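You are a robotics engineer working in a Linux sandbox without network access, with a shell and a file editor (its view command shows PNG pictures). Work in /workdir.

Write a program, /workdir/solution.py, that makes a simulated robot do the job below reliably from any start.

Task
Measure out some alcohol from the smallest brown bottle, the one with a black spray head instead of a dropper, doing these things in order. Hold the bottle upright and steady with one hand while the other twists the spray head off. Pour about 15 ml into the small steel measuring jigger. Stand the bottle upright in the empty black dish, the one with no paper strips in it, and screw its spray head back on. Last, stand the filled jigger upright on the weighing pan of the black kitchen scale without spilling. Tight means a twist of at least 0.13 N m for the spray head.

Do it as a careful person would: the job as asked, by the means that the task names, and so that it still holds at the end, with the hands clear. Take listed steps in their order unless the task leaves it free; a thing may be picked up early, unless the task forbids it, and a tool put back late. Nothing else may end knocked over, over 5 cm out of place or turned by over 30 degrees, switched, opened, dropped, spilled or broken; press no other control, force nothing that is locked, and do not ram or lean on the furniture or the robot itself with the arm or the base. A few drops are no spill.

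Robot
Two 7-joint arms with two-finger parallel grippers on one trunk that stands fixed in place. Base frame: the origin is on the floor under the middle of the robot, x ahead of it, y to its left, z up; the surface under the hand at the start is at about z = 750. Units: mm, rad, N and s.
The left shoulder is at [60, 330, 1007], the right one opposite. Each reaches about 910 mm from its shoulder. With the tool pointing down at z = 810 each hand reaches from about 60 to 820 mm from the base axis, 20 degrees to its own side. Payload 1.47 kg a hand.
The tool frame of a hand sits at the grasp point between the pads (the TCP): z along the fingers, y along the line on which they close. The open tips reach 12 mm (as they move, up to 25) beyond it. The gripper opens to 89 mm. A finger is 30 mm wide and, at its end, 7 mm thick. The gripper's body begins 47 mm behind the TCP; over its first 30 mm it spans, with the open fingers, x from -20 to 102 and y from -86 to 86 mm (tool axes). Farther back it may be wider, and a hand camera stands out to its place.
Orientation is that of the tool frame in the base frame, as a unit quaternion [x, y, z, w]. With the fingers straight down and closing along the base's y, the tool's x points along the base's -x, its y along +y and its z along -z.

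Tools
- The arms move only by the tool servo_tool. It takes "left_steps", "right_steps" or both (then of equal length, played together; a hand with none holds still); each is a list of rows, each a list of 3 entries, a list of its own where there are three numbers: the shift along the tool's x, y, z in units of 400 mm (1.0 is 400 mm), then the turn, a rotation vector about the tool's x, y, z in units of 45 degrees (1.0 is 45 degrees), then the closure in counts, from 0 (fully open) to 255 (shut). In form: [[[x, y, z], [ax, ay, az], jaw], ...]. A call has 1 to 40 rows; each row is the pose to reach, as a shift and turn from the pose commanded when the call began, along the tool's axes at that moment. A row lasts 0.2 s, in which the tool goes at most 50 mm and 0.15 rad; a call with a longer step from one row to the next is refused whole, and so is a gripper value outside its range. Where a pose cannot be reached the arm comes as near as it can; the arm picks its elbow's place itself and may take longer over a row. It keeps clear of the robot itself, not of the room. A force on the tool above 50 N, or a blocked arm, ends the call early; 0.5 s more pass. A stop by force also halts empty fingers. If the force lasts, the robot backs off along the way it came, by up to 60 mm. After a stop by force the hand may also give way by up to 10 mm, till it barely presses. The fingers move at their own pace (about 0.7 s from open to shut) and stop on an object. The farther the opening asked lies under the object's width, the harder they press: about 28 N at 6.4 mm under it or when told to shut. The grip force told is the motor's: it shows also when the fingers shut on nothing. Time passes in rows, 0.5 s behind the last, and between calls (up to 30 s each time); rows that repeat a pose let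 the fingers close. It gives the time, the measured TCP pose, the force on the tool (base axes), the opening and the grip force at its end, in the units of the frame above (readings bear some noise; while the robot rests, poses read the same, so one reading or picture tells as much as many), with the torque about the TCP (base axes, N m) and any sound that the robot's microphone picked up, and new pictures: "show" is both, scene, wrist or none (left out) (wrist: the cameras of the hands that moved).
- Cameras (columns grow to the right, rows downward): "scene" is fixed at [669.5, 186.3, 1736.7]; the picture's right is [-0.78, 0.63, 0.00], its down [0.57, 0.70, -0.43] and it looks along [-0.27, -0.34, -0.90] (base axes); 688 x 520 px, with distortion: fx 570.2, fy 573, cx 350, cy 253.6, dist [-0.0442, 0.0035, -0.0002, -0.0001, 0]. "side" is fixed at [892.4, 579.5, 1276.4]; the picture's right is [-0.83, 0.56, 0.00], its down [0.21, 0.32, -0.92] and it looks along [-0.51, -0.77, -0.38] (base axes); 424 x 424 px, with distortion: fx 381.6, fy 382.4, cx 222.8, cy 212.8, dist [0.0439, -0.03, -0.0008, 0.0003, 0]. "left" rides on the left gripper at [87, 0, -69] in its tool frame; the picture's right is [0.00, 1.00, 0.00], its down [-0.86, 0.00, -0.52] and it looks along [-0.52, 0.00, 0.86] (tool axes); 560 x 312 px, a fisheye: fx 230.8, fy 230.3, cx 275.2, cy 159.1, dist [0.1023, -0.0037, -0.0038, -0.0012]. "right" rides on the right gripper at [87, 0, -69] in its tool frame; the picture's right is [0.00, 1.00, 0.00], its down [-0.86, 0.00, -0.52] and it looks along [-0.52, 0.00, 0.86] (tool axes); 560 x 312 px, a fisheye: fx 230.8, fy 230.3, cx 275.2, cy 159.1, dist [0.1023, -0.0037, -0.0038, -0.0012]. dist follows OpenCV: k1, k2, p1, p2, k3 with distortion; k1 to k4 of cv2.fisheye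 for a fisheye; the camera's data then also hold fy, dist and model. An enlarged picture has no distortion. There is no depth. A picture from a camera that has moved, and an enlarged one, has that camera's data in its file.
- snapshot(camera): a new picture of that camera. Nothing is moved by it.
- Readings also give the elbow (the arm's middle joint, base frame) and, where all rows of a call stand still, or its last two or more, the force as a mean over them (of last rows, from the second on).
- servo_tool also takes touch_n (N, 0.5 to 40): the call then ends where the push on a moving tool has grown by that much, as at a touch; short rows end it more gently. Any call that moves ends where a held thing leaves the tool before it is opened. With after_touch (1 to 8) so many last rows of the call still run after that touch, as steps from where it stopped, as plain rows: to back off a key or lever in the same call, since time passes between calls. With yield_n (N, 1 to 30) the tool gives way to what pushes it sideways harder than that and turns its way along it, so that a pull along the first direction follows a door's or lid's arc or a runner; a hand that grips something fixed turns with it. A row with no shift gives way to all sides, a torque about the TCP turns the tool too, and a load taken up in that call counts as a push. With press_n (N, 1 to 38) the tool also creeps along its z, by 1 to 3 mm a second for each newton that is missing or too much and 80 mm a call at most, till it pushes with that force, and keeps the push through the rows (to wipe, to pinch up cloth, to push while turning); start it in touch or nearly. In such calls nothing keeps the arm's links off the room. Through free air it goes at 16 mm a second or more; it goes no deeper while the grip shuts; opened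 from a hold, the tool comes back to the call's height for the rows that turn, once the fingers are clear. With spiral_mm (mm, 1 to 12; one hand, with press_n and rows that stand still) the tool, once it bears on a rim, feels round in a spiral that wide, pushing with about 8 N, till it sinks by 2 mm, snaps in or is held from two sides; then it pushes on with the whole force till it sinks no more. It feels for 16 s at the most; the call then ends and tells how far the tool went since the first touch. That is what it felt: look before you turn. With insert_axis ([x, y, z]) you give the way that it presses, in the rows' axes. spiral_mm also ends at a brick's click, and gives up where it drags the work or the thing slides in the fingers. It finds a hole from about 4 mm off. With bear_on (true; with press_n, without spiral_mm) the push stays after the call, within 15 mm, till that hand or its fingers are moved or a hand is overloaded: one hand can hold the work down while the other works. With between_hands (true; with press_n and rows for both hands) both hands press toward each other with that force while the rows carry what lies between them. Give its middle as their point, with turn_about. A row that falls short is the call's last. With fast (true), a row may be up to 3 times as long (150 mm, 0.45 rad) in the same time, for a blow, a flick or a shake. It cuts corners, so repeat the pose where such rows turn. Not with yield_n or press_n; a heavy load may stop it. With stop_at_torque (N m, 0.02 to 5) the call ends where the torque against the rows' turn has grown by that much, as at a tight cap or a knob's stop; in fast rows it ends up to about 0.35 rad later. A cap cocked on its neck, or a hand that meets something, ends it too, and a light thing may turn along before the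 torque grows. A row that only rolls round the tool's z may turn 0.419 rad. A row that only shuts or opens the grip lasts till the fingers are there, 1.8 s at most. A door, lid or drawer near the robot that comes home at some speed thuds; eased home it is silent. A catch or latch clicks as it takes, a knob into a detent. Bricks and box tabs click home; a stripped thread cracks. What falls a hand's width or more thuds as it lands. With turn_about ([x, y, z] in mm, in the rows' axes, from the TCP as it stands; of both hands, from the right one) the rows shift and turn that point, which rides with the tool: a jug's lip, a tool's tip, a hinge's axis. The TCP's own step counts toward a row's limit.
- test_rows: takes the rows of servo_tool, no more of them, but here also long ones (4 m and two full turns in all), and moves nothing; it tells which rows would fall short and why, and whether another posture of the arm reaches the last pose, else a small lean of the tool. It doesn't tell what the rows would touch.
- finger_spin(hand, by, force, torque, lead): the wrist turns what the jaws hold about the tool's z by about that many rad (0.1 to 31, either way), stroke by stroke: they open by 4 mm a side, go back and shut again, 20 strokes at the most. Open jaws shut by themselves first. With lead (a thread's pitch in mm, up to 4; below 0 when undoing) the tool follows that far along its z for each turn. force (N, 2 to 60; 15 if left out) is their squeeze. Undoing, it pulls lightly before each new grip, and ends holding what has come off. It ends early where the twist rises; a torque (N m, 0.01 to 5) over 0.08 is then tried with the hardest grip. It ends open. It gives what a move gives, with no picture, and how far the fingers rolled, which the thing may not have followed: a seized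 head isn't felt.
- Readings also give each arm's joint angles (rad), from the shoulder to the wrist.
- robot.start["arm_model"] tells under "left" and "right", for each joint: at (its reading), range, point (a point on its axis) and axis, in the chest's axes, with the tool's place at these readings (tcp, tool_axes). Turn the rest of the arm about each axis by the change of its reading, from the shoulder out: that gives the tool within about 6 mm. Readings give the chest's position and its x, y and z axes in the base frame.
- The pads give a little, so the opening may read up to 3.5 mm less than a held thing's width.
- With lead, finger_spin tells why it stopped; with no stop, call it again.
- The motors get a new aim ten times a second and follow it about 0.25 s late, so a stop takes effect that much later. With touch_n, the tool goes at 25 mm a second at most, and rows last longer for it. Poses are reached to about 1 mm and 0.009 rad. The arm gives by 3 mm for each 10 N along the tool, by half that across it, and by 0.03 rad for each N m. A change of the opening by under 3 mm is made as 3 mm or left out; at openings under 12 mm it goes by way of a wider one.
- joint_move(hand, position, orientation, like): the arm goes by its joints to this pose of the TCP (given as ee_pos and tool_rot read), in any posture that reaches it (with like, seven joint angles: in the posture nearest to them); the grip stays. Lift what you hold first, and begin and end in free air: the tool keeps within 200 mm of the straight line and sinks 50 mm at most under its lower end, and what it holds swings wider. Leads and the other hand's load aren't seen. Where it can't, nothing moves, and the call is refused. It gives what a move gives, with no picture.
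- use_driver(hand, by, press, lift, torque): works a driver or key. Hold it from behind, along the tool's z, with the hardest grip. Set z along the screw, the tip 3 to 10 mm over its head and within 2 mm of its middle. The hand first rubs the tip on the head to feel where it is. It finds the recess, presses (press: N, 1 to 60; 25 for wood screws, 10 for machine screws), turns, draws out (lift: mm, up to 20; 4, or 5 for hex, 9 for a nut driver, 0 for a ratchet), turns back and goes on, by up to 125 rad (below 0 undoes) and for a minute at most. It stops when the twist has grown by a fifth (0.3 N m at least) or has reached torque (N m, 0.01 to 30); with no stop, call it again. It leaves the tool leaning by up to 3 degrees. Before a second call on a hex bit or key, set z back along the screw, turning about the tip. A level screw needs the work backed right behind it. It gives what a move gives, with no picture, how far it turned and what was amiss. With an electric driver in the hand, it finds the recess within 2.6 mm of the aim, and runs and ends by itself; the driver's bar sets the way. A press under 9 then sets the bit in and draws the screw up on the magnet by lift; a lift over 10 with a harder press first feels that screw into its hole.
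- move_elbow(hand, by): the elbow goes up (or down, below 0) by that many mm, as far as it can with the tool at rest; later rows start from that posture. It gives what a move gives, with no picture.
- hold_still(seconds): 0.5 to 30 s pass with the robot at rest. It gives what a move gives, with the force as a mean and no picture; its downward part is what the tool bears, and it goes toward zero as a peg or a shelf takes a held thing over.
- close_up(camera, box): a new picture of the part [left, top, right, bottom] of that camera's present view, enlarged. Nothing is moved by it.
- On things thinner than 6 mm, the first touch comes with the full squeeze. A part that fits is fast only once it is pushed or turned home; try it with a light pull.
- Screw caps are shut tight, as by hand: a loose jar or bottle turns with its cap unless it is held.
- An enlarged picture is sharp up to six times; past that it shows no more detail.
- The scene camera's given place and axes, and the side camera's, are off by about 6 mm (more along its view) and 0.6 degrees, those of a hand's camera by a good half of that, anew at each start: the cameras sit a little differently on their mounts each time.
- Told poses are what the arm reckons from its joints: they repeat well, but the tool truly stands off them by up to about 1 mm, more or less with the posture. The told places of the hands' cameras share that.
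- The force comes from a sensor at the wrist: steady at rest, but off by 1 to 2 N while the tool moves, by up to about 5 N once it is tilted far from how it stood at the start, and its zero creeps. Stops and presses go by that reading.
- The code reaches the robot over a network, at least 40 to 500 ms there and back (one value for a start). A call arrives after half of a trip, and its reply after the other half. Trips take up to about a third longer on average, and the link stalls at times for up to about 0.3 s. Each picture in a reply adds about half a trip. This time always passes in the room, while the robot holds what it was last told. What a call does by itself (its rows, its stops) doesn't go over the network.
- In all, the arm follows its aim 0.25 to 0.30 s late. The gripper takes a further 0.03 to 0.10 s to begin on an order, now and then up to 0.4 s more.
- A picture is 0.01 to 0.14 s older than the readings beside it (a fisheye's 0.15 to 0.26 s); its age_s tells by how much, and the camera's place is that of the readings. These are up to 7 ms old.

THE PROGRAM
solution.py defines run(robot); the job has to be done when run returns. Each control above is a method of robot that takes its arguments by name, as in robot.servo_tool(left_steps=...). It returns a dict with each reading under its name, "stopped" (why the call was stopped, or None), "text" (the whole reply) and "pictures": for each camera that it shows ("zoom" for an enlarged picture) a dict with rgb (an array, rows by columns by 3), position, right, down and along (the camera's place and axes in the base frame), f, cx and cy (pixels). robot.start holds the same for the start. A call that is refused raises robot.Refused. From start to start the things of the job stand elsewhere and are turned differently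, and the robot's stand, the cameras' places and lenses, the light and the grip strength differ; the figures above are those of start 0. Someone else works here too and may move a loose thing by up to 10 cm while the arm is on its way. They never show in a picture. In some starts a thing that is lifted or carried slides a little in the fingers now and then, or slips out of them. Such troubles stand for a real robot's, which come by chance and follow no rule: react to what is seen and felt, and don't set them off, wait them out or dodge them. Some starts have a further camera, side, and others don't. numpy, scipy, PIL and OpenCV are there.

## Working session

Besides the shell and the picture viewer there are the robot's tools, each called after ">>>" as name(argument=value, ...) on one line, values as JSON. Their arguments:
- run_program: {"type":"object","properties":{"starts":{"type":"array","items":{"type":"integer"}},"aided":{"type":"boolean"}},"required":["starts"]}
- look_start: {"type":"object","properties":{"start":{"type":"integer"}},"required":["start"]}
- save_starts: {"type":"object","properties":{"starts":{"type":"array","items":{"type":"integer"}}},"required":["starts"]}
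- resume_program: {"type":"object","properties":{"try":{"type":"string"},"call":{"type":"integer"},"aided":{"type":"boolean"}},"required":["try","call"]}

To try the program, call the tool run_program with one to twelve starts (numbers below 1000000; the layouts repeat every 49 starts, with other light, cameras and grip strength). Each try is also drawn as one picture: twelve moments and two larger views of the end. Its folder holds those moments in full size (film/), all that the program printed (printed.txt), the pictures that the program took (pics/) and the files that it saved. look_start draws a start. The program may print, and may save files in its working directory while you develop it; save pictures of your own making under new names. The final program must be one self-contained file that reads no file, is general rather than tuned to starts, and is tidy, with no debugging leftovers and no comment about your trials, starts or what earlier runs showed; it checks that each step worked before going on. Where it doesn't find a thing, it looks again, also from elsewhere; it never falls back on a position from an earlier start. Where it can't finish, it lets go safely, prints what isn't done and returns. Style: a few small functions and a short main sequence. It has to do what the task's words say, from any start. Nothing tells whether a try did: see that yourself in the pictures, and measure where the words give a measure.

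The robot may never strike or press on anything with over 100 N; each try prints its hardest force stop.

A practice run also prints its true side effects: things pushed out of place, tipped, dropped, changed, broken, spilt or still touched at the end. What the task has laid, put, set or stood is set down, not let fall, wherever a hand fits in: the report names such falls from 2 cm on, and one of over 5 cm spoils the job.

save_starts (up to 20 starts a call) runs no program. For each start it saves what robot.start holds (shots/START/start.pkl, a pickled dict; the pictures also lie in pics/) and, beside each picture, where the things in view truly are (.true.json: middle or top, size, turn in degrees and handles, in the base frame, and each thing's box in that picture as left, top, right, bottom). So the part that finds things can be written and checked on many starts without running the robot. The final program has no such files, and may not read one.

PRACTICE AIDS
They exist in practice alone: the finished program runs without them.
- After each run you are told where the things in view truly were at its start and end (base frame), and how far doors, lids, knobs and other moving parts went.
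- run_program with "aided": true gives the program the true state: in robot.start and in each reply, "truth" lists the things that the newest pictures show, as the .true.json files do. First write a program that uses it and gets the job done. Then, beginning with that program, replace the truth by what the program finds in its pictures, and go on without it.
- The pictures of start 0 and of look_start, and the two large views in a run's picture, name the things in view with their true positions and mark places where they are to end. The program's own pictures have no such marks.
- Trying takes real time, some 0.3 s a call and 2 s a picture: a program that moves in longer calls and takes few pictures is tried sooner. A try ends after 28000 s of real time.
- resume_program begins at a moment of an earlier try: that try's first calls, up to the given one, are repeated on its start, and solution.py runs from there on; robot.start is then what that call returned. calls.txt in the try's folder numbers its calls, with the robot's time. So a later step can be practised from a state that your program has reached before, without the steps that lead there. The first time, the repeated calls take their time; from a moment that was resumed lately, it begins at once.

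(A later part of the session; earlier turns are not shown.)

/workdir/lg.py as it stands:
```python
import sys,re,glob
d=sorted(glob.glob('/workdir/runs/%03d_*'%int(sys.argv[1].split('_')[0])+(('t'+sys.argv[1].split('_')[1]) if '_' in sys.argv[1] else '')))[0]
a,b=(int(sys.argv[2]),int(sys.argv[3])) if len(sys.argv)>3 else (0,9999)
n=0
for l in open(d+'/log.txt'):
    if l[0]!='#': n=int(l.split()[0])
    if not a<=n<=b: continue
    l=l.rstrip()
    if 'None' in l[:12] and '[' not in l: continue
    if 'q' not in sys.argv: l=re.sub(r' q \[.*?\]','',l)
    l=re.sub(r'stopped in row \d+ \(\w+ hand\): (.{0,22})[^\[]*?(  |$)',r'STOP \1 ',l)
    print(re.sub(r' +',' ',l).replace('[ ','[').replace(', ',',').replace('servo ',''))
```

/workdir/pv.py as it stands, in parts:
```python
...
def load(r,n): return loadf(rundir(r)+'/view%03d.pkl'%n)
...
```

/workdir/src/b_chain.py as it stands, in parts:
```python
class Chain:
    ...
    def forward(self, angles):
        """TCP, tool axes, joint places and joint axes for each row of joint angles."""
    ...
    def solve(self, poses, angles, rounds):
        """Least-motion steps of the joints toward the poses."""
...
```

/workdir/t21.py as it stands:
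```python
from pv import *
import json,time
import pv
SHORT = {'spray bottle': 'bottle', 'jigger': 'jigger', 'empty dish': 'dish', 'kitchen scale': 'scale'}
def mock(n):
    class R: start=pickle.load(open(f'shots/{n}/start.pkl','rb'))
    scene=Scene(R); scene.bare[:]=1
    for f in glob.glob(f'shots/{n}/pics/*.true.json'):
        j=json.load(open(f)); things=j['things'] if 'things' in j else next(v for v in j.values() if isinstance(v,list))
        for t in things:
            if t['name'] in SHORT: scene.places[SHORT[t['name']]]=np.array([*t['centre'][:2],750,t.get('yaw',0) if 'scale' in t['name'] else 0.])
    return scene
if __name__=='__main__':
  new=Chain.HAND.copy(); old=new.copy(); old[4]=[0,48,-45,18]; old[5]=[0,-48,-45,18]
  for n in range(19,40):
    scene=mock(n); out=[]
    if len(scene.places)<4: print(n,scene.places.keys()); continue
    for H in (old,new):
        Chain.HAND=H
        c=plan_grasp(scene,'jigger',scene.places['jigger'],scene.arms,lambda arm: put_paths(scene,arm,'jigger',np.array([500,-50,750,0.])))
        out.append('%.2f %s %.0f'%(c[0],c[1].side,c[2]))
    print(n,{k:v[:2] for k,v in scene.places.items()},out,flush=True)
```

```bash
cd /workdir; python lg.py 46_39 45 82 q; echo; python lg.py 46_38 140 215 q
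```

```text
45 116.9 r [630.1 -124.3 845.8 96. 14.8] F [0.2 0.3 -0.1] Tz 0.03 w 61.7 q [0.5 1. -0.8 1.5 1.8 1.9 -2.4]
46 118.7 r [630. -124.1 845. 95.9 15. ] F [0.3 0.3 -0.3] Tz 0.04 w 88.7 q [0.5 1. -0.8 1.5 1.8 1.9 -2.4]
# fine bottle 0.71 [619.2 -28.8 750. 0. ] | true [621,-29,750,0,16] v18
48 121.4 r [626.3 -96. 997.6 96. 14.9] F [0.4 0.1 -0.3] Tz 0.05 w 88.7 q [0.6 0.7 -0.9 1.6 1.7 1.9 -2.2]
# plan bottle [619.2 -28.8 750. 0. ] ((2.73 right 81.80) (1.92 left -61.67)) | true [621,-29,750,0,16]
49 125.9 r joint [399.4 -520.2 1100. 40. 65.1] F [0.6 0. -0.5] Tz 0.02 w 88.7 q [0.1 -0.5 -0.6 2.1 0.1 1.3 -1.3]
50 130.1 l joint [588.4 29.2 997.9 -61.8 15.1] F [1.4 -1.5 0.1] Tz -0.08 w 88.7 q [-0.9 1.1 1.5 2.3 -0.1 -0.3 -1.1]
# fine bottle 0.56 [620.4 -28. 750. 0. ] | true [621,-29,750,0,16] v19
52 132.8 l [573.2 53.9 845.1 -61.9 15. ] F [1.6 -1.4 0.3] Tz -0.11 w 88.7 q [-1. 1.5 1.2 2.4 -0.2 -0.3 -1.5]
# fine bottle 0.82 [620.4 -28. 750. 0. ] | true [621,-29,750,0,16] v20
54 135.1 l [573.2 53.9 845.3 -61.3 15.1] F [1.4 -1.3 0.3] Tz -0.08 w 62.0 q [-0.9 1.5 1.2 2.4 -0.2 -0.4 -1.4]
55 137.5 l [614.5 -18. 795. -61.9 15. ] F [1.6 -1.3 0.2] Tz -0.11 w 62.0 q [-0.7 1.6 1.2 2.1 -0.2 -0.4 -1.5] STOP the arm was blocked; t the left forearm leant on something,up to 22 N stops so far
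56 139.3 l [614.8 -17.8 795.2 -61.8 15.1] F [1.6 -1.2 0.5] Tz -0.1 w 36.3 q [-0.7 1.6 1.2 2.1 -0.2 -0.4 -1.5] stops so far
57 144.1 r joint [620.5 -28.3 992.9 -61.8 89.7] F [0.3 -0.2 -0.3] Tz 0.0 w 88.7 q [-0.1 0.8 1.1 1.1 -0.7 1.6 1.9] stops so far
58 145.9 r [620.3 -27.9 992.8 -61.8 89.7] F [0.5 -0.4 -0.4] Tz 0.0 w 40.0 q [-0.1 0.8 1.1 1.1 -0.7 1.6 1.9] stops so far
59 148.7 r [619.9 -27.6 883.1 -96.8 90.2] F [0. 0.1 -0.4] Tz 0.0 w 40.0 q [-0.1 0.9 0.9 1.3 -0.7 1.3 2.5] the left forearm leant on something,up to 5 N stops so far bottle[620,-29,750,0,16] head[620,-29,760,0,16]
60 152.1 r [620.6 -28.2 843.1 -96.8 90.4] F [0.2 0.1 -0.2] Tz 0.0 w 40.0 q [-0.1 0.9 0.9 1.4 -0.7 1.2 2.6] the left forearm leant on something,up to 5 N stops so far bottle[621,-29,750,0,16] head[621,-29,760,0,16]
61 154.0 r [620.1 -27.7 843.4 -96.8 90. ] F [-0.7 1.4 -0.1] Tz 0.05 w 22.0 q [-0.1 0.9 0.9 1.4 -0.7 1.2 2.6] the left forearm leant on something,up to 6 N stops so far
62 157.0 r [620.1 -27.9 844.1 -26.6 90.2] F [-3.8 0. 0. ] Tz -0.03 w 22.0 q [-0.2 1. 1.1 1.4 -0.9 1.3 1.4] stops so far bottle[622,-29,750,0,16] head[622,-29,761,0,86]
63 159.6 r [619.6 -27.9 844.2 -26.6 90.1] F [0.5 -0.2 -0.5] Tz 0.01 w 31.9 q [-0.2 1. 1.1 1.4 -0.9 1.3 1.4] the left forearm leant on something,up to 5 N stops so far bottle[620,-30,750,0,16] head[620,-30,761,0,86]
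64 162.7 r [620.9 -28.3 843.4 -97.1 89.9] F [0. -0.1 -0.2] Tz -0.01 w 31.9 q [-0.1 0.9 0.9 1.4 -0.7 1.2 2.6] the left forearm leant on something,up to 6 N stops so far
65 164.3 r [620.3 -27.8 843.2 -97. 89.8] F [-1.8 0.5 -0.2] Tz 0.0 w 21.7 q [-0.1 0.9 0.9 1.4 -0.7 1.2 2.6] the left forearm leant on something,up to 8 N stops so far bottle[621,-29,750,0,16] head[621,-29,761,0,86]
66 167.4 r [619.9 -28.2 844. -26.8 90.1] F [-2.7 0.6 0. ] Tz -0.02 w 21.7 q [-0.2 1. 1.1 1.4 -0.9 1.3 1.4] stops so far head[621,-29,762,0,156]
67 169.0 r [620.8 -28. 844.2 -26.7 90.1] F [0.5 -0.1 -0.2] Tz 0.0 w 31.9 q [-0.2 1. 1.1 1.4 -0.9 1.3 1.4] the left forearm leant on something,up to 4 N stops so far bottle[620,-30,750,0,16] head[620,-30,762,0,156]
68 172.0 r [620.9 -28. 844. -97.2 90. ] F [0.1 -0.2 -0.2] Tz 0.0 w 31.9 q [-0.1 0.9 0.9 1.4 -0.7 1.2 2.6] the left forearm leant on something,up to 6 N stops so far
69 173.8 r [620.4 -27.5 844.2 -97.1 90.1] F [-1.2 1.3 -0.3] Tz -0.01 w 21.7 q [-0.1 0.9 0.9 1.4 -0.7 1.2 2.6] the left forearm leant on something,up to 6 N stops so far bottle[621,-29,750,0,16] head[621,-29,762,0,156]
70 176.7 r [619.7 -28. 844.7 -26.6 90.2] F [-3.2 1.1 -0.4] Tz -0.01 w 21.7 q [-0.2 1. 1.1 1.4 -0.9 1.3 1.4] the left forearm leant on something,up to 12 N stops so far bottle[622,-29,750,0,16] head[622,-29,762,0,-133]
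71 178.3 r [621. -27.9 845.6 -26.6 89.7] F [0.2 0.1 -0.4] Tz -0.01 w 31.9 q [-0.2 1. 1.1 1.4 -0.9 1.3 1.4] the left forearm leant on something,up to 6 N stops so far bottle[620,-30,750,0,16] head[620,-30,762,0,-133]
72 181.3 r [620.5 -27.9 844.4 -96.9 89.9] F [0.1 0.1 -0.4] Tz 0.01 w 31.9 q [-0.1 0.9 0.9 1.4 -0.7 1.2 2.6] the left forearm leant on something,up to 7 N stops so far
73 182.9 r [620.1 -27.5 844.1 -96.8 90. ] F [-1.6 0.8 -0.6] Tz 0.0 w 22.0 q [-0.1 0.9 0.9 1.4 -0.7 1.2 2.6] the left forearm leant on something,up to 8 N stops so far bottle[621,-29,750,0,16] head[621,-29,762,0,-133]
74 185.9 r [620.2 -28.1 845. -26.7 90.2] F [-3.1 1. -0.4] Tz -0.02 w 22.0 q [-0.2 1. 1.1 1.4 -0.9 1.3 1.4] stops so far bottle[622,-29,750,0,16] head[622,-29,763,0,-63]
75 187.5 r [620.4 -28.1 846. -26.8 90.1] F [0.1 0.1 -0.8] Tz -0.01 w 31.9 q [-0.2 1. 1.1 1.4 -0.9 1.3 1.4] the left forearm leant on something,up to 5 N stops so far bottle[620,-30,750,0,16] head[620,-30,763,0,-63]
76 190.5 r [620. -27.9 846.5 -96.9 90.2] F [0.1 -0.1 -0.3] Tz 0.0 w 31.9 q [-0.1 0.9 0.9 1.4 -0.7 1.2 2.6] the left forearm leant on something,up to 6 N stops so far
77 192.2 r [620.2 -27.9 846.1 -96.9 90.1] F [-1.6 0.9 -0.4] Tz -0.01 w 22.0 q [-0.1 0.9 0.9 1.4 -0.7 1.2 2.6] the left forearm leant on something,up to 7 N stops so far bottle[621,-29,750,0,16] head[621,-29,763,0,-63]
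78 195.6 r [620.1 -28.1 847.1 -26.5 90.2] F [-1.3 0.2 0. ] Tz 0.01 w 22.0 q [-0.2 1. 1.1 1.4 -0.9 1.3 1.4] STOP the arm was blocked (f bottle[622,-29,750,0,16] head[622,-29,763,0,7]
79 197.3 r [620.6 -27.7 847.5 -26.6 90.1] F [-0.3 0.1 -1.4] Tz 0.01 w 22.0 q [-0.2 1. 1.1 1.4 -0.9 1.3 1.4] STOP the force on the tool head[622,-29,764,0,7]
80 198.9 r [620.8 -27.8 847.6 -26.6 90.1] F [0.1 0.1 -0.2] Tz 0.0 w 31.9 q [-0.2 1. 1.1 1.4 -0.9 1.3 1.4] stops so far
81 201.9 r [620.3 -27.1 846.3 -96.6 90.1] F [0.1 0.3 0. ] Tz 0.0 w 31.9 q [-0.1 0.9 0.9 1.4 -0.7 1.2 2.6] stops so far
82 203.5 r [620.8 -27.3 846.5 -96.6 90.1] F [1.4 0. -0.2] Tz 0.0 w 21.7 q [-0.1 0.9 0.9 1.4 -0.7 1.2 2.6] stops so far

140 263.6 l [240.2 -107.1 937.8 -115.5 14.9] F [-1. -0.1 0. ] Tz 0.15 w 36.0 q [-0.9 -0.7 1.5 2.5 2. 1.8 -2.4] bottle[235,-119,890,6,-40]
141 266.2 l [240.1 -105.9 841.2 -115.5 15. ] F [-0.4 0.3 0. ] Tz 0.09 w 36.0 q [-1.2 -0.8 1.9 2.5 2.1 1.9 -2.6] bottle[234,-118,793,6,-40]
142 271.5 l [240.5 -106.6 802.2 -115.9 14.9] F [-0.3 0.2 0.8] Tz 0.07 w 36.0 q [-1.3 -0.9 2.1 2.5 2.2 1.9 -2.6] STOP the force on the tool bottle[235,-118,754,6,-41]
143 273.0 l [240.5 -106.6 802.2 -115.9 15. ] F [-0.1 0.4 0.4] Tz 0.06 w 54.5 q [-1.3 -0.9 2.1 2.5 2.2 1.9 -2.6] bottle[237,-114,755,0,-41]
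144 274.3 l [240. -106. 796.7 -115.9 14.9] F [-0.1 0.3 0.7] Tz 0.04 w 54.5 q [-1.3 -0.9 2.1 2.5 2.2 1.9 -2.6]
145 275.9 l [239.9 -105.9 796.8 -115.9 14.9] F [-0.1 0.2 0.9] Tz 0.06 w 36.0 q [-1.3 -0.9 2.1 2.5 2.2 1.9 -2.6] bottle[236,-114,755,0,-41]
# neck bottle 0.54 [236.2 -113.3 755. 0. ] [237. -113.4 755. 0. ] | true [236,-114,755,0,-41] v48
147 279.9 r joint [367.5 -249.1 1087.5 -33.9 91.9] F [0.2 0.4 0. ] Tz -0.02 w 22.0 q [-1. -0.9 0.6 2.3 0.7 1.7 0.1] head[372,-240,1004,14,63]
148 282.4 r joint [303.2 -161.4 1050.1 -73.7 96.2] F [0. -0.1 0.1] Tz 0.0 w 21.5 q [-0.8 -1.2 0.7 2.4 0.8 1.8 1. ] head[304,-156,966,7,26]
149 287.9 r joint [535.1 -161.5 1277.7 -73.7 -53.2] F [-0.9 -0.1 0.3] Tz -0.02 w 21.5 q [-0.8 -0.9 0.9 2.3 -0.9 0.2 -0. ] head[574,-175,1266,91,-104]
150 291.4 r joint [497.5 -114.4 1323.3 137.7 119.2] F [-0.2 0.5 -0.4] Tz -0.21 w 21.5 q [0. -0.6 0.2 2.2 -1.3 -0.2 -0.2] head[537,-101,1306,86,-89]
151 293.2 r joint [470.3 -22.9 1130.5 175. 117.6] F [-0.4 0.3 -0.2] Tz -0.2 w 21.5 q [0.8 -0.2 -0.5 2.2 -1.7 -0.6 -0.5] head[492,9,1084,66,-79]
152 296.2 r joint [236.5 -113.7 997.8 -115.8 89.7] F [-0.1 0.2 0. ] Tz 0.01 w 21.5 q [2.5 0.6 -2. 2.2 -2.6 -1.3 -0.9] head[243,-100,928,50,-17]
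153 298.4 r [237.9 -112.9 960.1 -81.1 90.6] F [-0.2 -0.1 0.2] Tz 0.01 w 21.5 q [2.5 0.5 -2. 2.2 -2.7 -1.2 -1.4] head[235,-98,891,51,18]
154 305.2 r [236.7 -113.7 902. -81.1 90.1] F [-0.2 0. 1. ] Tz 0.02 w 21.5 q [2.4 0.4 -1.8 2.3 -2.6 -1. -1.4] head[234,-99,832,51,18]
155 308.9 r [237.6 -113.6 879. -80.6 89.6] F [0.1 0.1 1.3] Tz 0.02 w 21.5 q [2.3 0.4 -1.7 2.3 -2.6 -0.9 -1.4] STOP the force on the tool head[235,-99,809,50,18]
156 310.4 r [237.6 -113.6 879. -80.6 89.6] F [0.1 0.3 0.7] Tz 0.02 w 39.7 q [2.3 0.4 -1.7 2.3 -2.6 -0.9 -1.4] head[215,-241,748,90,180]
157 311.7 r [236.9 -113.4 888. -81.1 90.1] F [-0.3 0.2 0.3] Tz 0.0 w 39.7 q [2.4 0.4 -1.8 2.3 -2.6 -0.9 -1.4]
158 314.8 r [236.8 -113.4 851. -81. 90. ] F [0. -0.3 0.5] Tz 0.01 w 39.7 q [2.3 0.4 -1.6 2.4 -2.6 -0.8 -1.5]
159 316.4 r [236.4 -113.5 851. -80.6 90. ] F [-1.8 -0.2 0.6] Tz 0.04 w 18.0 q [2.3 0.4 -1.6 2.4 -2.6 -0.8 -1.5] bottle[237,-114,755,0,-41]
160 318.1 r [236.4 -113.5 851. -80.6 90. ] F [-0.3 0. 0.3] Tz 0.02 w 45.2 q [2.3 0.4 -1.6 2.4 -2.6 -0.8 -1.5] bottle[236,-114,755,0,-41]
161 320.0 r [237.2 -113.4 998.4 -80.6 89.8] F [-0.3 0.2 0.2] Tz 0.01 w 45.2 q [2.6 0.5 -2.1 2.1 -2.7 -1.3 -1.4]
162 321.6 r [237.2 -113.4 998.3 -80.6 89.8] F [-0.2 0.2 0.3] Tz 0.02 w 88.4 q [2.6 0.5 -2.1 2.1 -2.7 -1.3 -1.4]
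163 326.1 r joint [399.8 -520.1 1099.7 39.9 65.2] F [0.1 0.2 0.4] Tz -0.05 w 88.4 q [1.8 -0.2 -2.5 1.5 -2.8 -1.4 1.7]
164 327.6 l [239.9 -106. 796.8 -116. 14.9] F [-0.1 0.2 1.1] Tz 0.04 w 62.3 q [-1.3 -0.9 2.1 2.5 2.2 1.9 -2.6]
165 329.8 l [278.3 -27.9 849.6 -115.9 14.9] F [-0.3 0.4 0.5] Tz 0.07 w 62.3 q [-1.4 -0.9 1.8 2.5 1.9 2.1 -2.7]
166 331.4 l [278.4 -27.9 849.8 -115.8 14.9] F [0.1 0.2 0.5] Tz 0.01 w 88.7 q [-1.4 -0.9 1.8 2.5 1.9 2.1 -2.7]
# fine bottle 0.30 [235.8 -113.4 755. 0. ] | true [236,-114,755,0,-41] v49
168 333.9 l [265.4 -53.9 1003. -115.8 15.1] F [-0.2 0.2 1.1] Tz 0.05 w 88.7 q [-0.9 -0.8 1.3 2.5 1.8 2. -2.3]
169 337.1 l joint [400.5 518.9 1100.3 -40.1 64.8] F [-0.3 0.7 0. ] Tz -0.01 w 88.7 q [-1.2 -0.4 0.4 2.1 0.6 1.5 -1.7]
170 339.2 r joint [285.9 -384.6 979.4 -4.8 77.3] F [-0.7 -0.9 0.2] Tz 0.03 w 88.4 q [1.6 0.8 -2.5 2.5 -2.5 -1.2 2. ]
172 341.3 r joint [291. -271.4 980. 43.1 75.9] F [-0.2 0. 0.6] Tz -0.03 w 88.4 q [1.9 0.8 -2.4 2.5 -2.4 -1.3 1.5]
# rough fallen head (0.84 [186.5 -264.7 -76. ]) (0.73 [214.5 -212.7 88. ]) (0.52 [190.5 -436.7 84. ]) | true [215,-241,748,90,180] v50
# fine fallen head 0.37 [196.5 -238.7 750. -98.4] | true [215,-241,748,90,180] v51
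# fine fallen head 0.71 [213.7 -212.7 750. 89.2] | true [215,-241,748,90,180] v52
# plan raise head [213.7 -212.7 750. 89.2] ((inf left 446.71) (inf right 446.71)) | true [215,-241,748,90,180]
# plan fallen head [213.7 -212.7 750. 89.2] ((inf left 428.48) (1.53 right 111.97)) | true [215,-241,748,90,180]
176 359.9 r joint [228.3 -248.8 1015. 112.2 49.9] F [-0.5 0.2 0. ] Tz -0.06 w 88.4 q [2.2 0.3 -2.6 2.5 -2.5 -1.5 0.5]
# fine fallen head 0.76 [214.5 -213.9 750. 89.6] | true [215,-241,748,90,180] v53
178 363.9 r [235.2 -265.5 877.9 111.9 50.1] F [0.2 -0.2 0.3] Tz -0.01 w 88.4 q [2.2 -0.1 -2.6 2.6 -2.7 -1. 0.4]
# fine fallen head 0.71 [214.5 -213.1 750. 89.6] | true [215,-241,748,90,180] v54
180 368.4 r [235. -266.5 878.3 111.9 50.1] F [0. -0.2 0.5] Tz -0.04 w 59.7 q [2.2 -0.1 -2.6 2.6 -2.7 -1. 0.4]
181 370.7 r [215. -213.2 778.4 111.9 50.1] F [0. -0.3 0.4] Tz -0.05 w 59.7 q [2.3 -0.5 -2.6 2.6 -2.6 -0.6 0.4]
182 372.3 r [215.4 -212.9 779.2 112.2 50.1] F [1.4 -0.4 3.5] Tz -0.08 w 22.3 q [2.3 -0.5 -2.6 2.6 -2.6 -0.6 0.4] head[224,-241,747,94,-176]
183 377.0 r [215.2 -213.1 918.8 112.2 50.1] F [-0.2 -0.4 -0.1] Tz -0.06 w 22.3 q [2.2 0.2 -2.5 2.7 -2.5 -1.2 0.4] head[224,-241,887,94,-176]
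# bring fallen head 0.37 [400. -130. 919. 71.9 50. ] 112.19 | true [224,-241,887,94,-176]
184 380.3 r [400.4 -129.6 918.4 71.8 49.8] F [-0.6 -0.2 -0.2] Tz -0.13 w 22.0 q [2.3 -0.1 -2.3 2.4 -2.1 -0.7 1.1] head[389,-157,886,93,148]
185 381.6 r [399.3 -130.3 918.4 71.8 50.3] F [-0.4 -0.5 0.5] Tz -0.09 w 22.0 q [2.3 -0.1 -2.3 2.4 -2.1 -0.7 1.1] head[388,-158,886,94,147]
186 384.1 r [399.5 -129.6 824.4 72. 50. ] F [-0.7 0.1 0. ] Tz -0.13 w 22.0 q [2.3 -0.4 -2.3 2.5 -2. -0.4 0.7] head[388,-158,792,93,148]
187 390.0 r [399.9 -130. 779.5 72. 50. ] F [-0.6 -0.3 0.4] Tz -0.09 w 22.0 q [2.2 -0.7 -2.2 2.5 -2. -0.2 0.6] STOP the force on the tool head[389,-158,747,93,148]
188 391.6 r [400. -130. 779.5 72. 50. ] F [-0.4 -0.2 0.1] Tz -0.11 w 59.7 q [2.2 -0.7 -2.2 2.5 -2. -0.2 0.6] head[390,-159,748,90,159]
189 393.8 r [382.1 -184.5 877.9 71.9 49.8] F [-0.5 -0.2 0.1] Tz -0.12 w 59.7 q [2.1 -0.2 -2.3 2.5 -2.1 -0.7 0.8]
190 395.5 r [382.1 -184.5 877.8 72. 49.8] F [-0.5 -0.3 0. ] Tz -0.12 w 88.7 q [2.1 -0.2 -2.3 2.5 -2.1 -0.7 0.8]
# fine fallen head 0.65 [400. -132.4 750. 68. ] | true [390,-159,748,90,159] v55
192 400.1 r [388.6 -166. 1015. 71.9 50.1] F [-0.6 -0.1 0. ] Tz -0.13 w 88.7 q [2.2 0.2 -2.3 2.3 -2.2 -1.1 1.2]
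# plan raise head [400. -132.4 750. 68. ] ((0.96 left 69.87) (1.53 right 67.08)) | true [390,-159,748,90,159]
193 403.2 r joint [400. -520.4 1099.7 39.9 64.9] F [-0.5 0.3 0.3] Tz -0.09 w 88.7 q [1.9 -0.2 -2.6 1.6 -2.8 -1.4 1.7]
194 408.5 l joint [403.6 -121.9 1027.1 69.7 97.8] F [0.3 0.3 0.1] Tz 0.0 w 88.7 q [-1.3 -1. 1.5 1.5 1.1 1.7 1.5]
# fine fallen head 0.65 [399.6 -133.2 750. 68.8] | true [390,-159,748,90,159] v56
196 413.6 l [405. -119.6 895.4 70.1 98.3] F [0.2 0.5 0.2] Tz 0.01 w 88.7 q [-1.2 -1.1 1.6 1.7 1.2 1.5 1.4]
# fine fallen head 0.66 [399.6 -134.4 750. 68. ] | true [390,-159,748,90,159] v57
198 418.0 l [405.1 -119.6 895.8 70.1 98.3] F [0.3 0.5 0. ] Tz 0.0 w 44.4 q [-1.2 -1.1 1.6 1.7 1.2 1.5 1.4]
199 420.2 l [400.4 -132.1 776.2 69.7 97.8] F [0.2 0.7 -0.2] Tz 0.02 w 44.4 q [-1.3 -1.2 1.8 1.8 1.4 1.3 1.4]
200 421.9 l [400.6 -132.3 777.7 69.7 97.7] F [0.1 0.7 2.4] Tz 0.01 w 22.0 q [-1.3 -1.2 1.8 1.8 1.4 1.3 1.4]
201 426.5 l [400.9 -131.8 916.8 69.7 97.9] F [0.4 0.4 -0.2] Tz 0.02 w 22.0 q [-1.2 -1.1 1.6 1.7 1.2 1.5 1.5] head[391,-159,887,90,158]
# bring head 0.48 [249. -104.6 973.1 -143.9 8. ] 69.66 | true [391,-159,887,90,158]
202 434.5 l [307. -115.2 951. -62. 42.4] F [0. 0.9 0.2] Tz -0.03 w 22.0 q [0.9 -0.1 0. 2.7 -0.3 -0.2 0.2] head[306,-112,877,35,106]
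203 439.2 l [249.7 -104.4 973.2 -144. 7.9] F [-0.1 0.1 0.3] Tz 0.04 w 21.5 q [0.6 0.8 0. 1.6 -1.9 -1.6 0.7] head[237,-113,904,0,30]
204 440.4 l [248.4 -105.2 973.3 -143.6 7.9] F [-0.2 0.4 0.3] Tz 0.08 w 21.5 q [0.6 0.8 0.1 1.6 -1.9 -1.6 0.7] head[236,-115,903,1,31]
205 441.9 l [248.7 -104.3 944.6 -144. 8.2] F [-0.4 0.3 0.6] Tz 0.1 w 21.5 q [0.5 0.9 0.2 1.6 -2. -1.5 0.6] head[236,-113,875,1,30]
206 448.8 l [249.1 -104.2 885.3 -144. 7.9] F [0.1 0. 0.6] Tz 0.0 w 21.5 q [0.5 1.1 0.2 1.5 -2. -1.5 0.6] head[236,-114,815,0,30]
207 453.8 l [256.2 -110.7 863.3 -143.5 9. ] F [-0.1 0.3 0.2] Tz 0.05 w 21.5 q [0.5 1.1 0.2 1.5 -2. -1.5 0.5] STOP the arm was blocked (f bottle[240,-116,754,7,-41] jigger[517,-64,750,1,42] head[245,-121,793,3,31]
208 455.2 l [256.3 -110.9 863. -143.6 9. ] F [-0.2 0.3 0.3] Tz 0.08 w 49.6 q [0.5 1.1 0.2 1.5 -2. -1.5 0.5] the left forearm leant on something,up to 6 N hardest press of base,trunk or arm so far stops so far bottle[236,-114,755,0,-41] head[234,-113,774,18,19]
209 457.2 l [320.4 -50.5 875.4 -143.3 7.7] F [-0.2 0.2 0.6] Tz 0.06 w 49.6 q [0.3 1.2 0.3 1.3 -2.2 -1.6 0.7] the left forearm leant on something,up to 6 N hardest press of base,trunk or arm so far stops so far jigger[518,-64,750,0,41]
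210 458.9 l [320.2 -50.5 875.4 -143.4 7.8] F [-0.2 0.2 0.7] Tz 0.06 w 88.7 q [0.3 1.2 0.3 1.3 -2.2 -1.6 0.7] hardest press of base,trunk or arm so far stops so far
211 460.7 l [296. -70.2 1031.5 -143.3 8. ] F [0.3 0.5 0.4] Tz 0.06 w 88.7 q [0.3 0.8 0.4 1.5 -2.1 -1.6 0.9] hardest press of base,trunk or arm so far stops so far
212 464.9 l joint [265.5 -55. 1002.2 -116. 15.2] F [0.1 0.1 0.8] Tz 0.02 w 88.7 q [-1. 1.4 1.7 2.6 -0.4 0.4 -1.1] hardest press of base,trunk or arm so far stops so far
213 466.7 l [278.6 -28.5 850.6 -115.5 15. ] F [-0.1 0.2 0.9] Tz 0.05 w 88.7 q [-1. 1.6 1.2 2.6 -0.5 0.4 -1.5] hardest press of base,trunk or arm so far stops so far
214 468.1 l [278.7 -28.5 850.3 -115.6 14.9] F [-0.2 0.4 0.3] Tz 0.07 w 53.6 q [-1. 1.6 1.2 2.6 -0.5 0.4 -1.4] hardest press of base,trunk or arm so far stops so far
215 470.6 l [240.2 -107. 797.3 -115.6 15.1] F [0. 0.4 0.4] Tz 0.06 w 53.6 q [-0.7 1.6 1.1 2.5 -0.6 0.1 -1.4] hardest press of base,trunk or arm so far stops so far
```

```bash
cd /workdir; ls runs | tail -15; ls runs/046_start39 | head -30; cat pv.py; grep -n "^55 \|^78 " runs/046_start39/log.txt | cut -c1-700; grep -n "^207 \|^208 " runs/046_start38/log.txt | cut -c1-700; cat > t24.py <<'E'
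from t21 import *
s=mock(39)
for arm,q in ((s.arms[0],[-0.7,1.6,1.2,2.1,-0.2,-0.4,-1.5]),(s.arms[0],[0.5,1.1,0.2,1.5,-2.,-1.5,0.5])):
    tcp,tool,pts,ax=arm.chain.forward(np.array([q]))
    print(tcp, '\n', pts[0].round(0))
print(s.places)
j=json.load(open(glob.glob('shots/39/pics/*scene*.true.json')[0]))
print(json.dumps(j)[:3000])
E
python t24.py
```

```text
045_start26
045_start27
045_start28
045_start29
046_start24
046_start30
046_start31
046_start32
046_start33
046_start34
046_start35
046_start36
046_start37
046_start38
046_start39
calls.txt
display.png
film
film.png
log.txt
pics
printed.txt
solution.py
view001.pkl
view002.pkl
view003.pkl
view004.pkl
view005.pkl
view006.pkl
view007.pkl
view008.pkl
view009.pkl
view010.pkl
view011.pkl
view012.pkl
view013.pkl
view014.pkl
view015.pkl
view016.pkl
view017.pkl
view018.pkl
view019.pkl
view020.pkl
view021.pkl
view022.pkl
"""saved views: load(run,n); python pv.py 30_0 v1 v2 ... -> v/a.png"""
import glob,pickle,sys,os
exec(''.join(open(f).read() for f in sorted(glob.glob('/workdir/src/[a-f]_*.py'))))
def note(*a,**k): pass
np.set_printoptions(precision=2,suppress=True,linewidth=200)
def rundir(r): return glob.glob('/workdir/runs/%03d_start%s'%(int(r.split('_')[0]),r.split('_')[1]))[0]
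def loadf(f):
    w,t,p=pickle.load(open(f,'rb')); return w,t,[View(a,b) for a,b in p]
def load(r,n): return loadf(rundir(r)+'/view%03d.pkl'%n)
def allviews(runs,word):
    for r in runs:
        for d in sorted(glob.glob('/workdir/runs/%03d_*'%r),key=lambda d:int(d.split('start')[1])):
            for f in sorted(glob.glob(d+'/view*.pkl')):
                w,t,v=loadf(f)
                if w[0]==word: yield '%d_%s:%d'%(r,d.split('start')[1],int(f[-7:-4])),w,t,v
def draw(view,outline=None,place=None,label='',w=390):
    im=np.ascontiguousarray(view.picture['rgb'][:,:,::-1]); s=w/im.shape[1]; im=cv2.resize(im,None,fx=s,fy=s,interpolation=cv2.INTER_AREA)
    if outline is not None:
        class Tap:
            eye=view.eye; pts=[]
            def contrast(self,p,*a): self.pts.append(p[0]); return np.zeros(p.shape[:2])
        outline(Tap(),place[None],1)
        for r,c in zip(*view.project(np.vstack(Tap.pts))): cv2.circle(im,(int((c+.5)*s),int((r+.5)*s)),1,(0,255,0),-1)
    cv2.putText(im,label,(4,14),0,0.45,(255,255,0),1); return im
def sheet(ims,cols=4,out='/workdir/v/a.png'):
    rows=[]
    for i in range(0,len(ims),cols):
        r=ims[i:i+cols]; h=max(x.shape[0] for x in r); r=[np.pad(x,((0,h-x.shape[0]),(0,0),(0,0))) for x in r]
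        rows.append(np.hstack(r+[r[0]*0]*(cols-len(r))))
    cv2.imwrite(out,np.vstack(rows))
if __name__=='__main__':
    ims=[]
    for a in sys.argv[1:]:
        if '_' in a: r=a; continue
        w,t,vs=load(r,int(a))
        for v in vs:
            o=(SHAPE[w[1]].fine,w[3]) if w[0]=='fine' else (NECK,w[3]) if w[0]=='neck' else (None,None)
            ims.append(draw(v,*o,f'{r}:{a} '+' '.join(x if isinstance(x,str) else f'{x:.2f}' for x in w[:3] if not isinstance(x,(np.ndarray,tuple)))))
    sheet(ims)
84:55 137.5 l servo [614.5 -18.  795.  -61.9  15. ] F [ 1.6 -1.3  0.2] Tz -0.11 w 62.0 q [-0.7  1.6  1.2  2.1 -0.2 -0.4 -1.5] stopped in row 7 (left hand): the arm was blocked; the commanded pose  the left forearm leant on something, up to 22 N stops so far 
107:78 195.6 r servo [620.1 -28.1 847.1 -26.5  90.2] F [-1.3  0.2  0. ] Tz 0.01 w 22.0 q [-0.2  1.   1.1  1.4 -0.9  1.3  1.4] stopped in row 10 (left hand): the arm was blocked (forearm on somethi the left forearm leant on something, up to 33 N stops so far  bottle[622, -29, 750, 0, 16] head[622, -29, 763, 0, 7]
300:207 453.8 l servo [ 256.2 -110.7  863.3 -143.5    9. ] F [-0.1  0.3  0.2] Tz 0.05 w 21.5 q [ 0.5  1.1  0.2  1.5 -2.  -1.5  0.5] stopped in row 21 (left hand): the arm was blocked (forearm on somethi the left forearm leant on something, up to 57 N hardest press of base, trunk or arm so far stops so far  bottle[240, -116, 754, 7, -41] jigger[517, -64, 750, 1, 42] head[245, -121, 793, 3, 31]
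301:208 455.2 l servo [ 256.3 -110.9  863.  -143.6    9. ] F [-0.2  0.3  0.3] Tz 0.08 w 49.6 q [ 0.5  1.1  0.2  1.5 -2.  -1.5  0.5]  the left forearm leant on something, up to 6 N hardest press of base, trunk or arm so far stops so far  bottle[236, -114, 755, 0, -41] head[234, -113, 774, 18, 19]
[[621.56   7.49 799.36]] 
 [[  60.  330. 1007.]
 [  60.  330. 1007.]
 [ 284.  519.  999.]
 [ 315.  481.  980.]
 [ 432.  172.  861.]
 [ 432.  172.  861.]
 [ 546.  130.  842.]]
[[ 257.56 -109.85  882.33]] 
 [[  60.  330. 1007.]
 [  60.  330. 1007.]
 [ 289.  205. 1140.]
 [ 304.  185. 1094.]
 [ 483.   11.  847.]
 [ 483.   11.  847.]
 [ 376.  -19.  899.]]
{'bottle': array([ 775., -144.,  750.,    0.]), 'jigger': array([803., -36., 750.,   0.]), 'dish': array([ 310., -160.,  750.,    0.]), 'scale': array([420., 130., 750., -90.])}
{"time_s": 0.0, "things": [{"name": "spray bottle", "centre": [775.0, -144.0, 790.0], "size": [38.0, 38.0, 80.0], "yaw": -50.0, "tilt": 0, "foot_top_z": [750.0, 830.0], "box": [204, 376, 234, 403]}, {"name": "jigger", "centre": [803.0, -36.0, 793.0], "size": [40.0, 40.0, 85.0], "yaw": 153.0, "tilt": 0, "foot_top_z": [750.0, 835.0], "box": [228, 435, 262, 465]}, {"name": "empty dish", "centre": [310.0, -160.0, 765.0], "size": [103.0, 103.0, 30.0], "yaw": 78.0, "tilt": 0, "foot_top_z": [750.0, 780.0], "box": [380, 187, 438, 243]}, {"name": "kitchen scale pan", "top": [438.0, 130.0, 768.0], "size": [146.0, 140.0], "yaw": -90.0}, {"name": "kitchen scale tare button", "centre": [334.0, 75.0, 769.0], "handles": [[334.0, 75.0, 771.0]], "moves": "slides", "axis": [0.0, 0.0, -1.0], "now": -0.0, "shut_open": [0.0, 2.0], "box": [487, 306, 498, 316]}, {"name": "kitchen scale", "centre": [420.0, 130.0, 759.0], "size": [170.0, 220.0, 18.0], "yaw": -90.0, "tilt": 0, "foot_top_z":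 [750.0, 768.0], "box": [406, 296, 556, 446]}]}
```

```bash
cd /workdir; ls runs/046_start39/film shots/39/pics; cat runs/046_start39/printed.txt | tail -20; cat runs/046_start38/printed.txt | tail
```

```text
runs/046_start39/film:
00_0s.png
01_24s.png
02_52s.png
03_80s.png
04_103s.png
05_126s.png
06_163s.png
07_192s.png
08_228s.png
09_266s.png
10_334s.png
11_381s.png

shots/39/pics:
000_left.json
000_left.png
000_left.true.json
000_right.json
000_right.png
000_right.true.json
000_scene.json
000_scene.png
000_scene.true.json
000_side.json
000_side.png
000_side.true.json
Not done: screwing the spray head on; standing 15 ml on the scale (lost the grip on the spray head).
```

View /workdir/runs/046_start39/film.png

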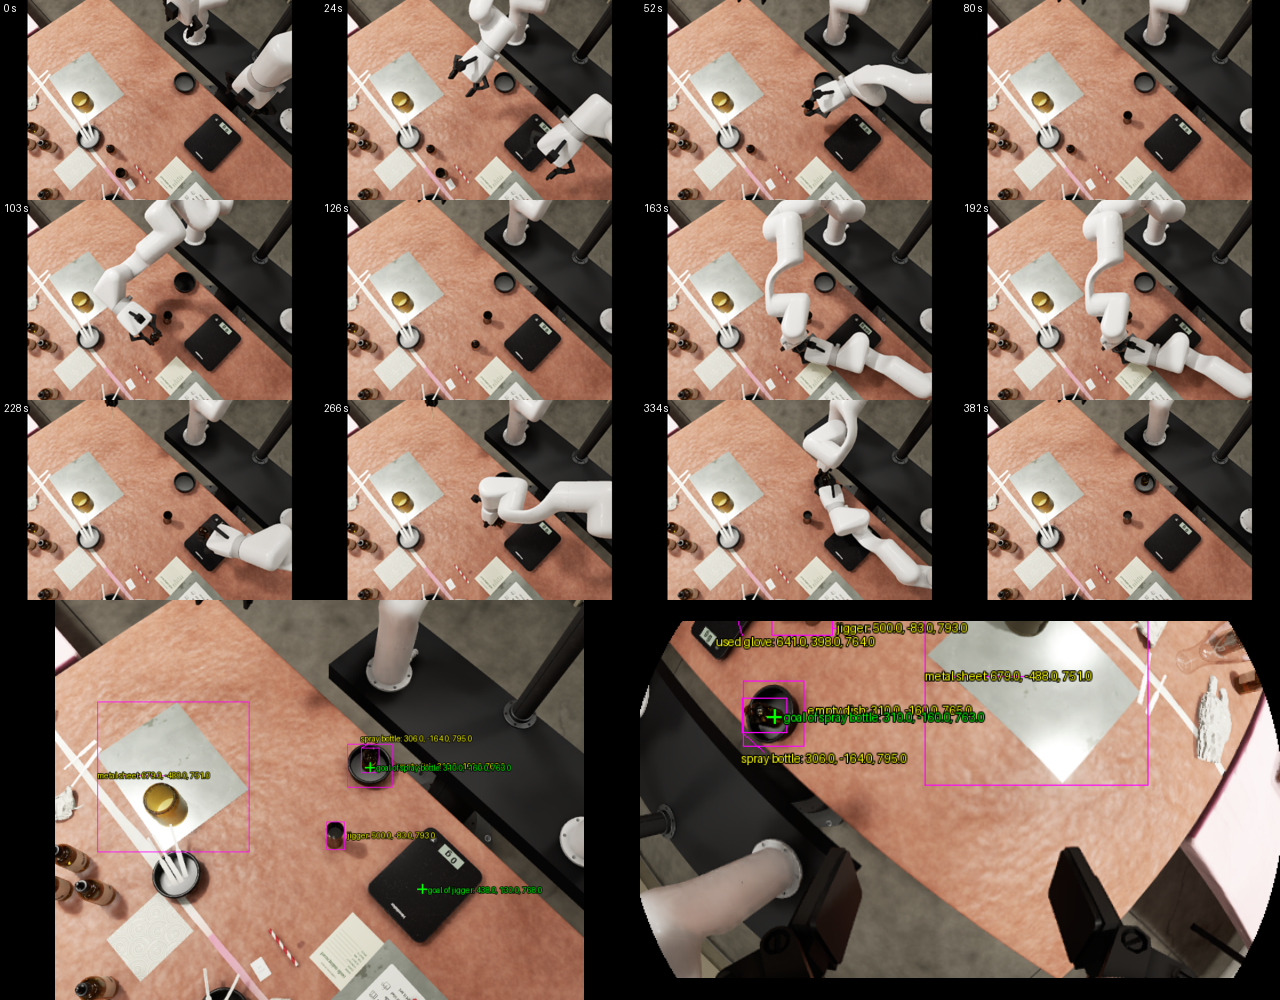

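```bash
cd /workdir; cat > t24.py <<'E'
from t21 import *
for n,pose,q in ((39,[614.5,-18,795,-61.9,15],[-0.7,1.6,1.2,2.1,-0.2,-0.4,-1.5]),(38,[256.2,-110.7,863.3,-143.5,9],[0.5,1.1,0.2,1.5,-2.,-1.5,0.5])):
    s=mock(n); arm=s.arms[0]
    q=arm.chain.solve(np.array([pose],float),np.array([q]),20)
    tcp,tool,pts,ax=arm.chain.forward(q)
    print(q,tcp, '\n', np.c_[pts[0].round(0),ax[0]])
    print(s.places)
E
python t24.py; grep -l "forearm\|leant\|blocked" runs/0[34]*/log.txt; grep -h "leant" runs/0[34]*/log.txt | sed 's/.*the \(left\|right\) \([a-z ]*\) leant.*/\2/' | sort | uniq -c
```

```text
[[-0.67  1.66  1.22  2.06 -0.22 -0.35 -1.5 ]] [[614.5 -18.  795. ]] 
 [[  60.    330.   1007.      0.      0.     -1.  ]
 [  60.    330.   1007.     -0.62    0.79    0.  ]
 [ 290.    510.    982.     -0.78   -0.61    0.09]
 [ 319.    470.    963.     -0.28    0.22   -0.93]
 [ 435.    158.    854.     -0.12    0.96    0.26]
 [ 435.    158.    854.     -0.06    0.26   -0.96]
 [ 546.    110.    834.     -0.45    0.85    0.26]]
{'bottle': array([ 775., -144.,  750.,    0.]), 'jigger': array([803., -36., 750.,   0.]), 'dish': array([ 310., -160.,  750.,    0.]), 'scale': array([420., 130., 750., -90.])}
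[[ 0.53  1.13  0.17  1.47 -2.02 -1.49  0.57]] [[ 256.2 -110.7  863.3]] 
 [[  60.    330.   1007.      0.      0.     -1.  ]
 [  60.    330.   1007.      0.5     0.86    0.  ]
 [ 289.    197.   1133.     -0.78    0.45   -0.43]
 [ 303.    178.   1086.      0.56    0.81   -0.15]
 [ 485.      7.    839.     -0.36    0.4     0.84]
 [ 485.      7.    839.      0.43   -0.73    0.53]
 [ 375.    -23.    887.      0.79    0.59    0.16]]
{'bottle': array([ 725., -144.,  750.,    0.]), 'jigger': array([711., 126., 750.,   0.]), 'dish': array([ 238., -113.,  750.,    0.]), 'scale': array([370., 130., 750., -90.])}
runs/044_start19/log.txt
runs/046_start33/log.txt
runs/046_start38/log.txt
runs/046_start39/log.txt
     23 forearm
      1 upper arm
```

```bash
cd /workdir; python - <<'E'
import cv2
a=cv2.imread('runs/046_start39/film/06_163s.png'); b=cv2.imread('runs/046_start39/film/10_334s.png'); c=cv2.imread('runs/046_start39/film/04_103s.png'); d=cv2.imread('runs/046_start39/film/09_266s.png')
import numpy as np
print(a.shape)
cv2.imwrite('v/a.png',np.vstack([np.hstack([a,b]),np.hstack([c,d])]))
E
```

```text
(400, 640, 3)
```

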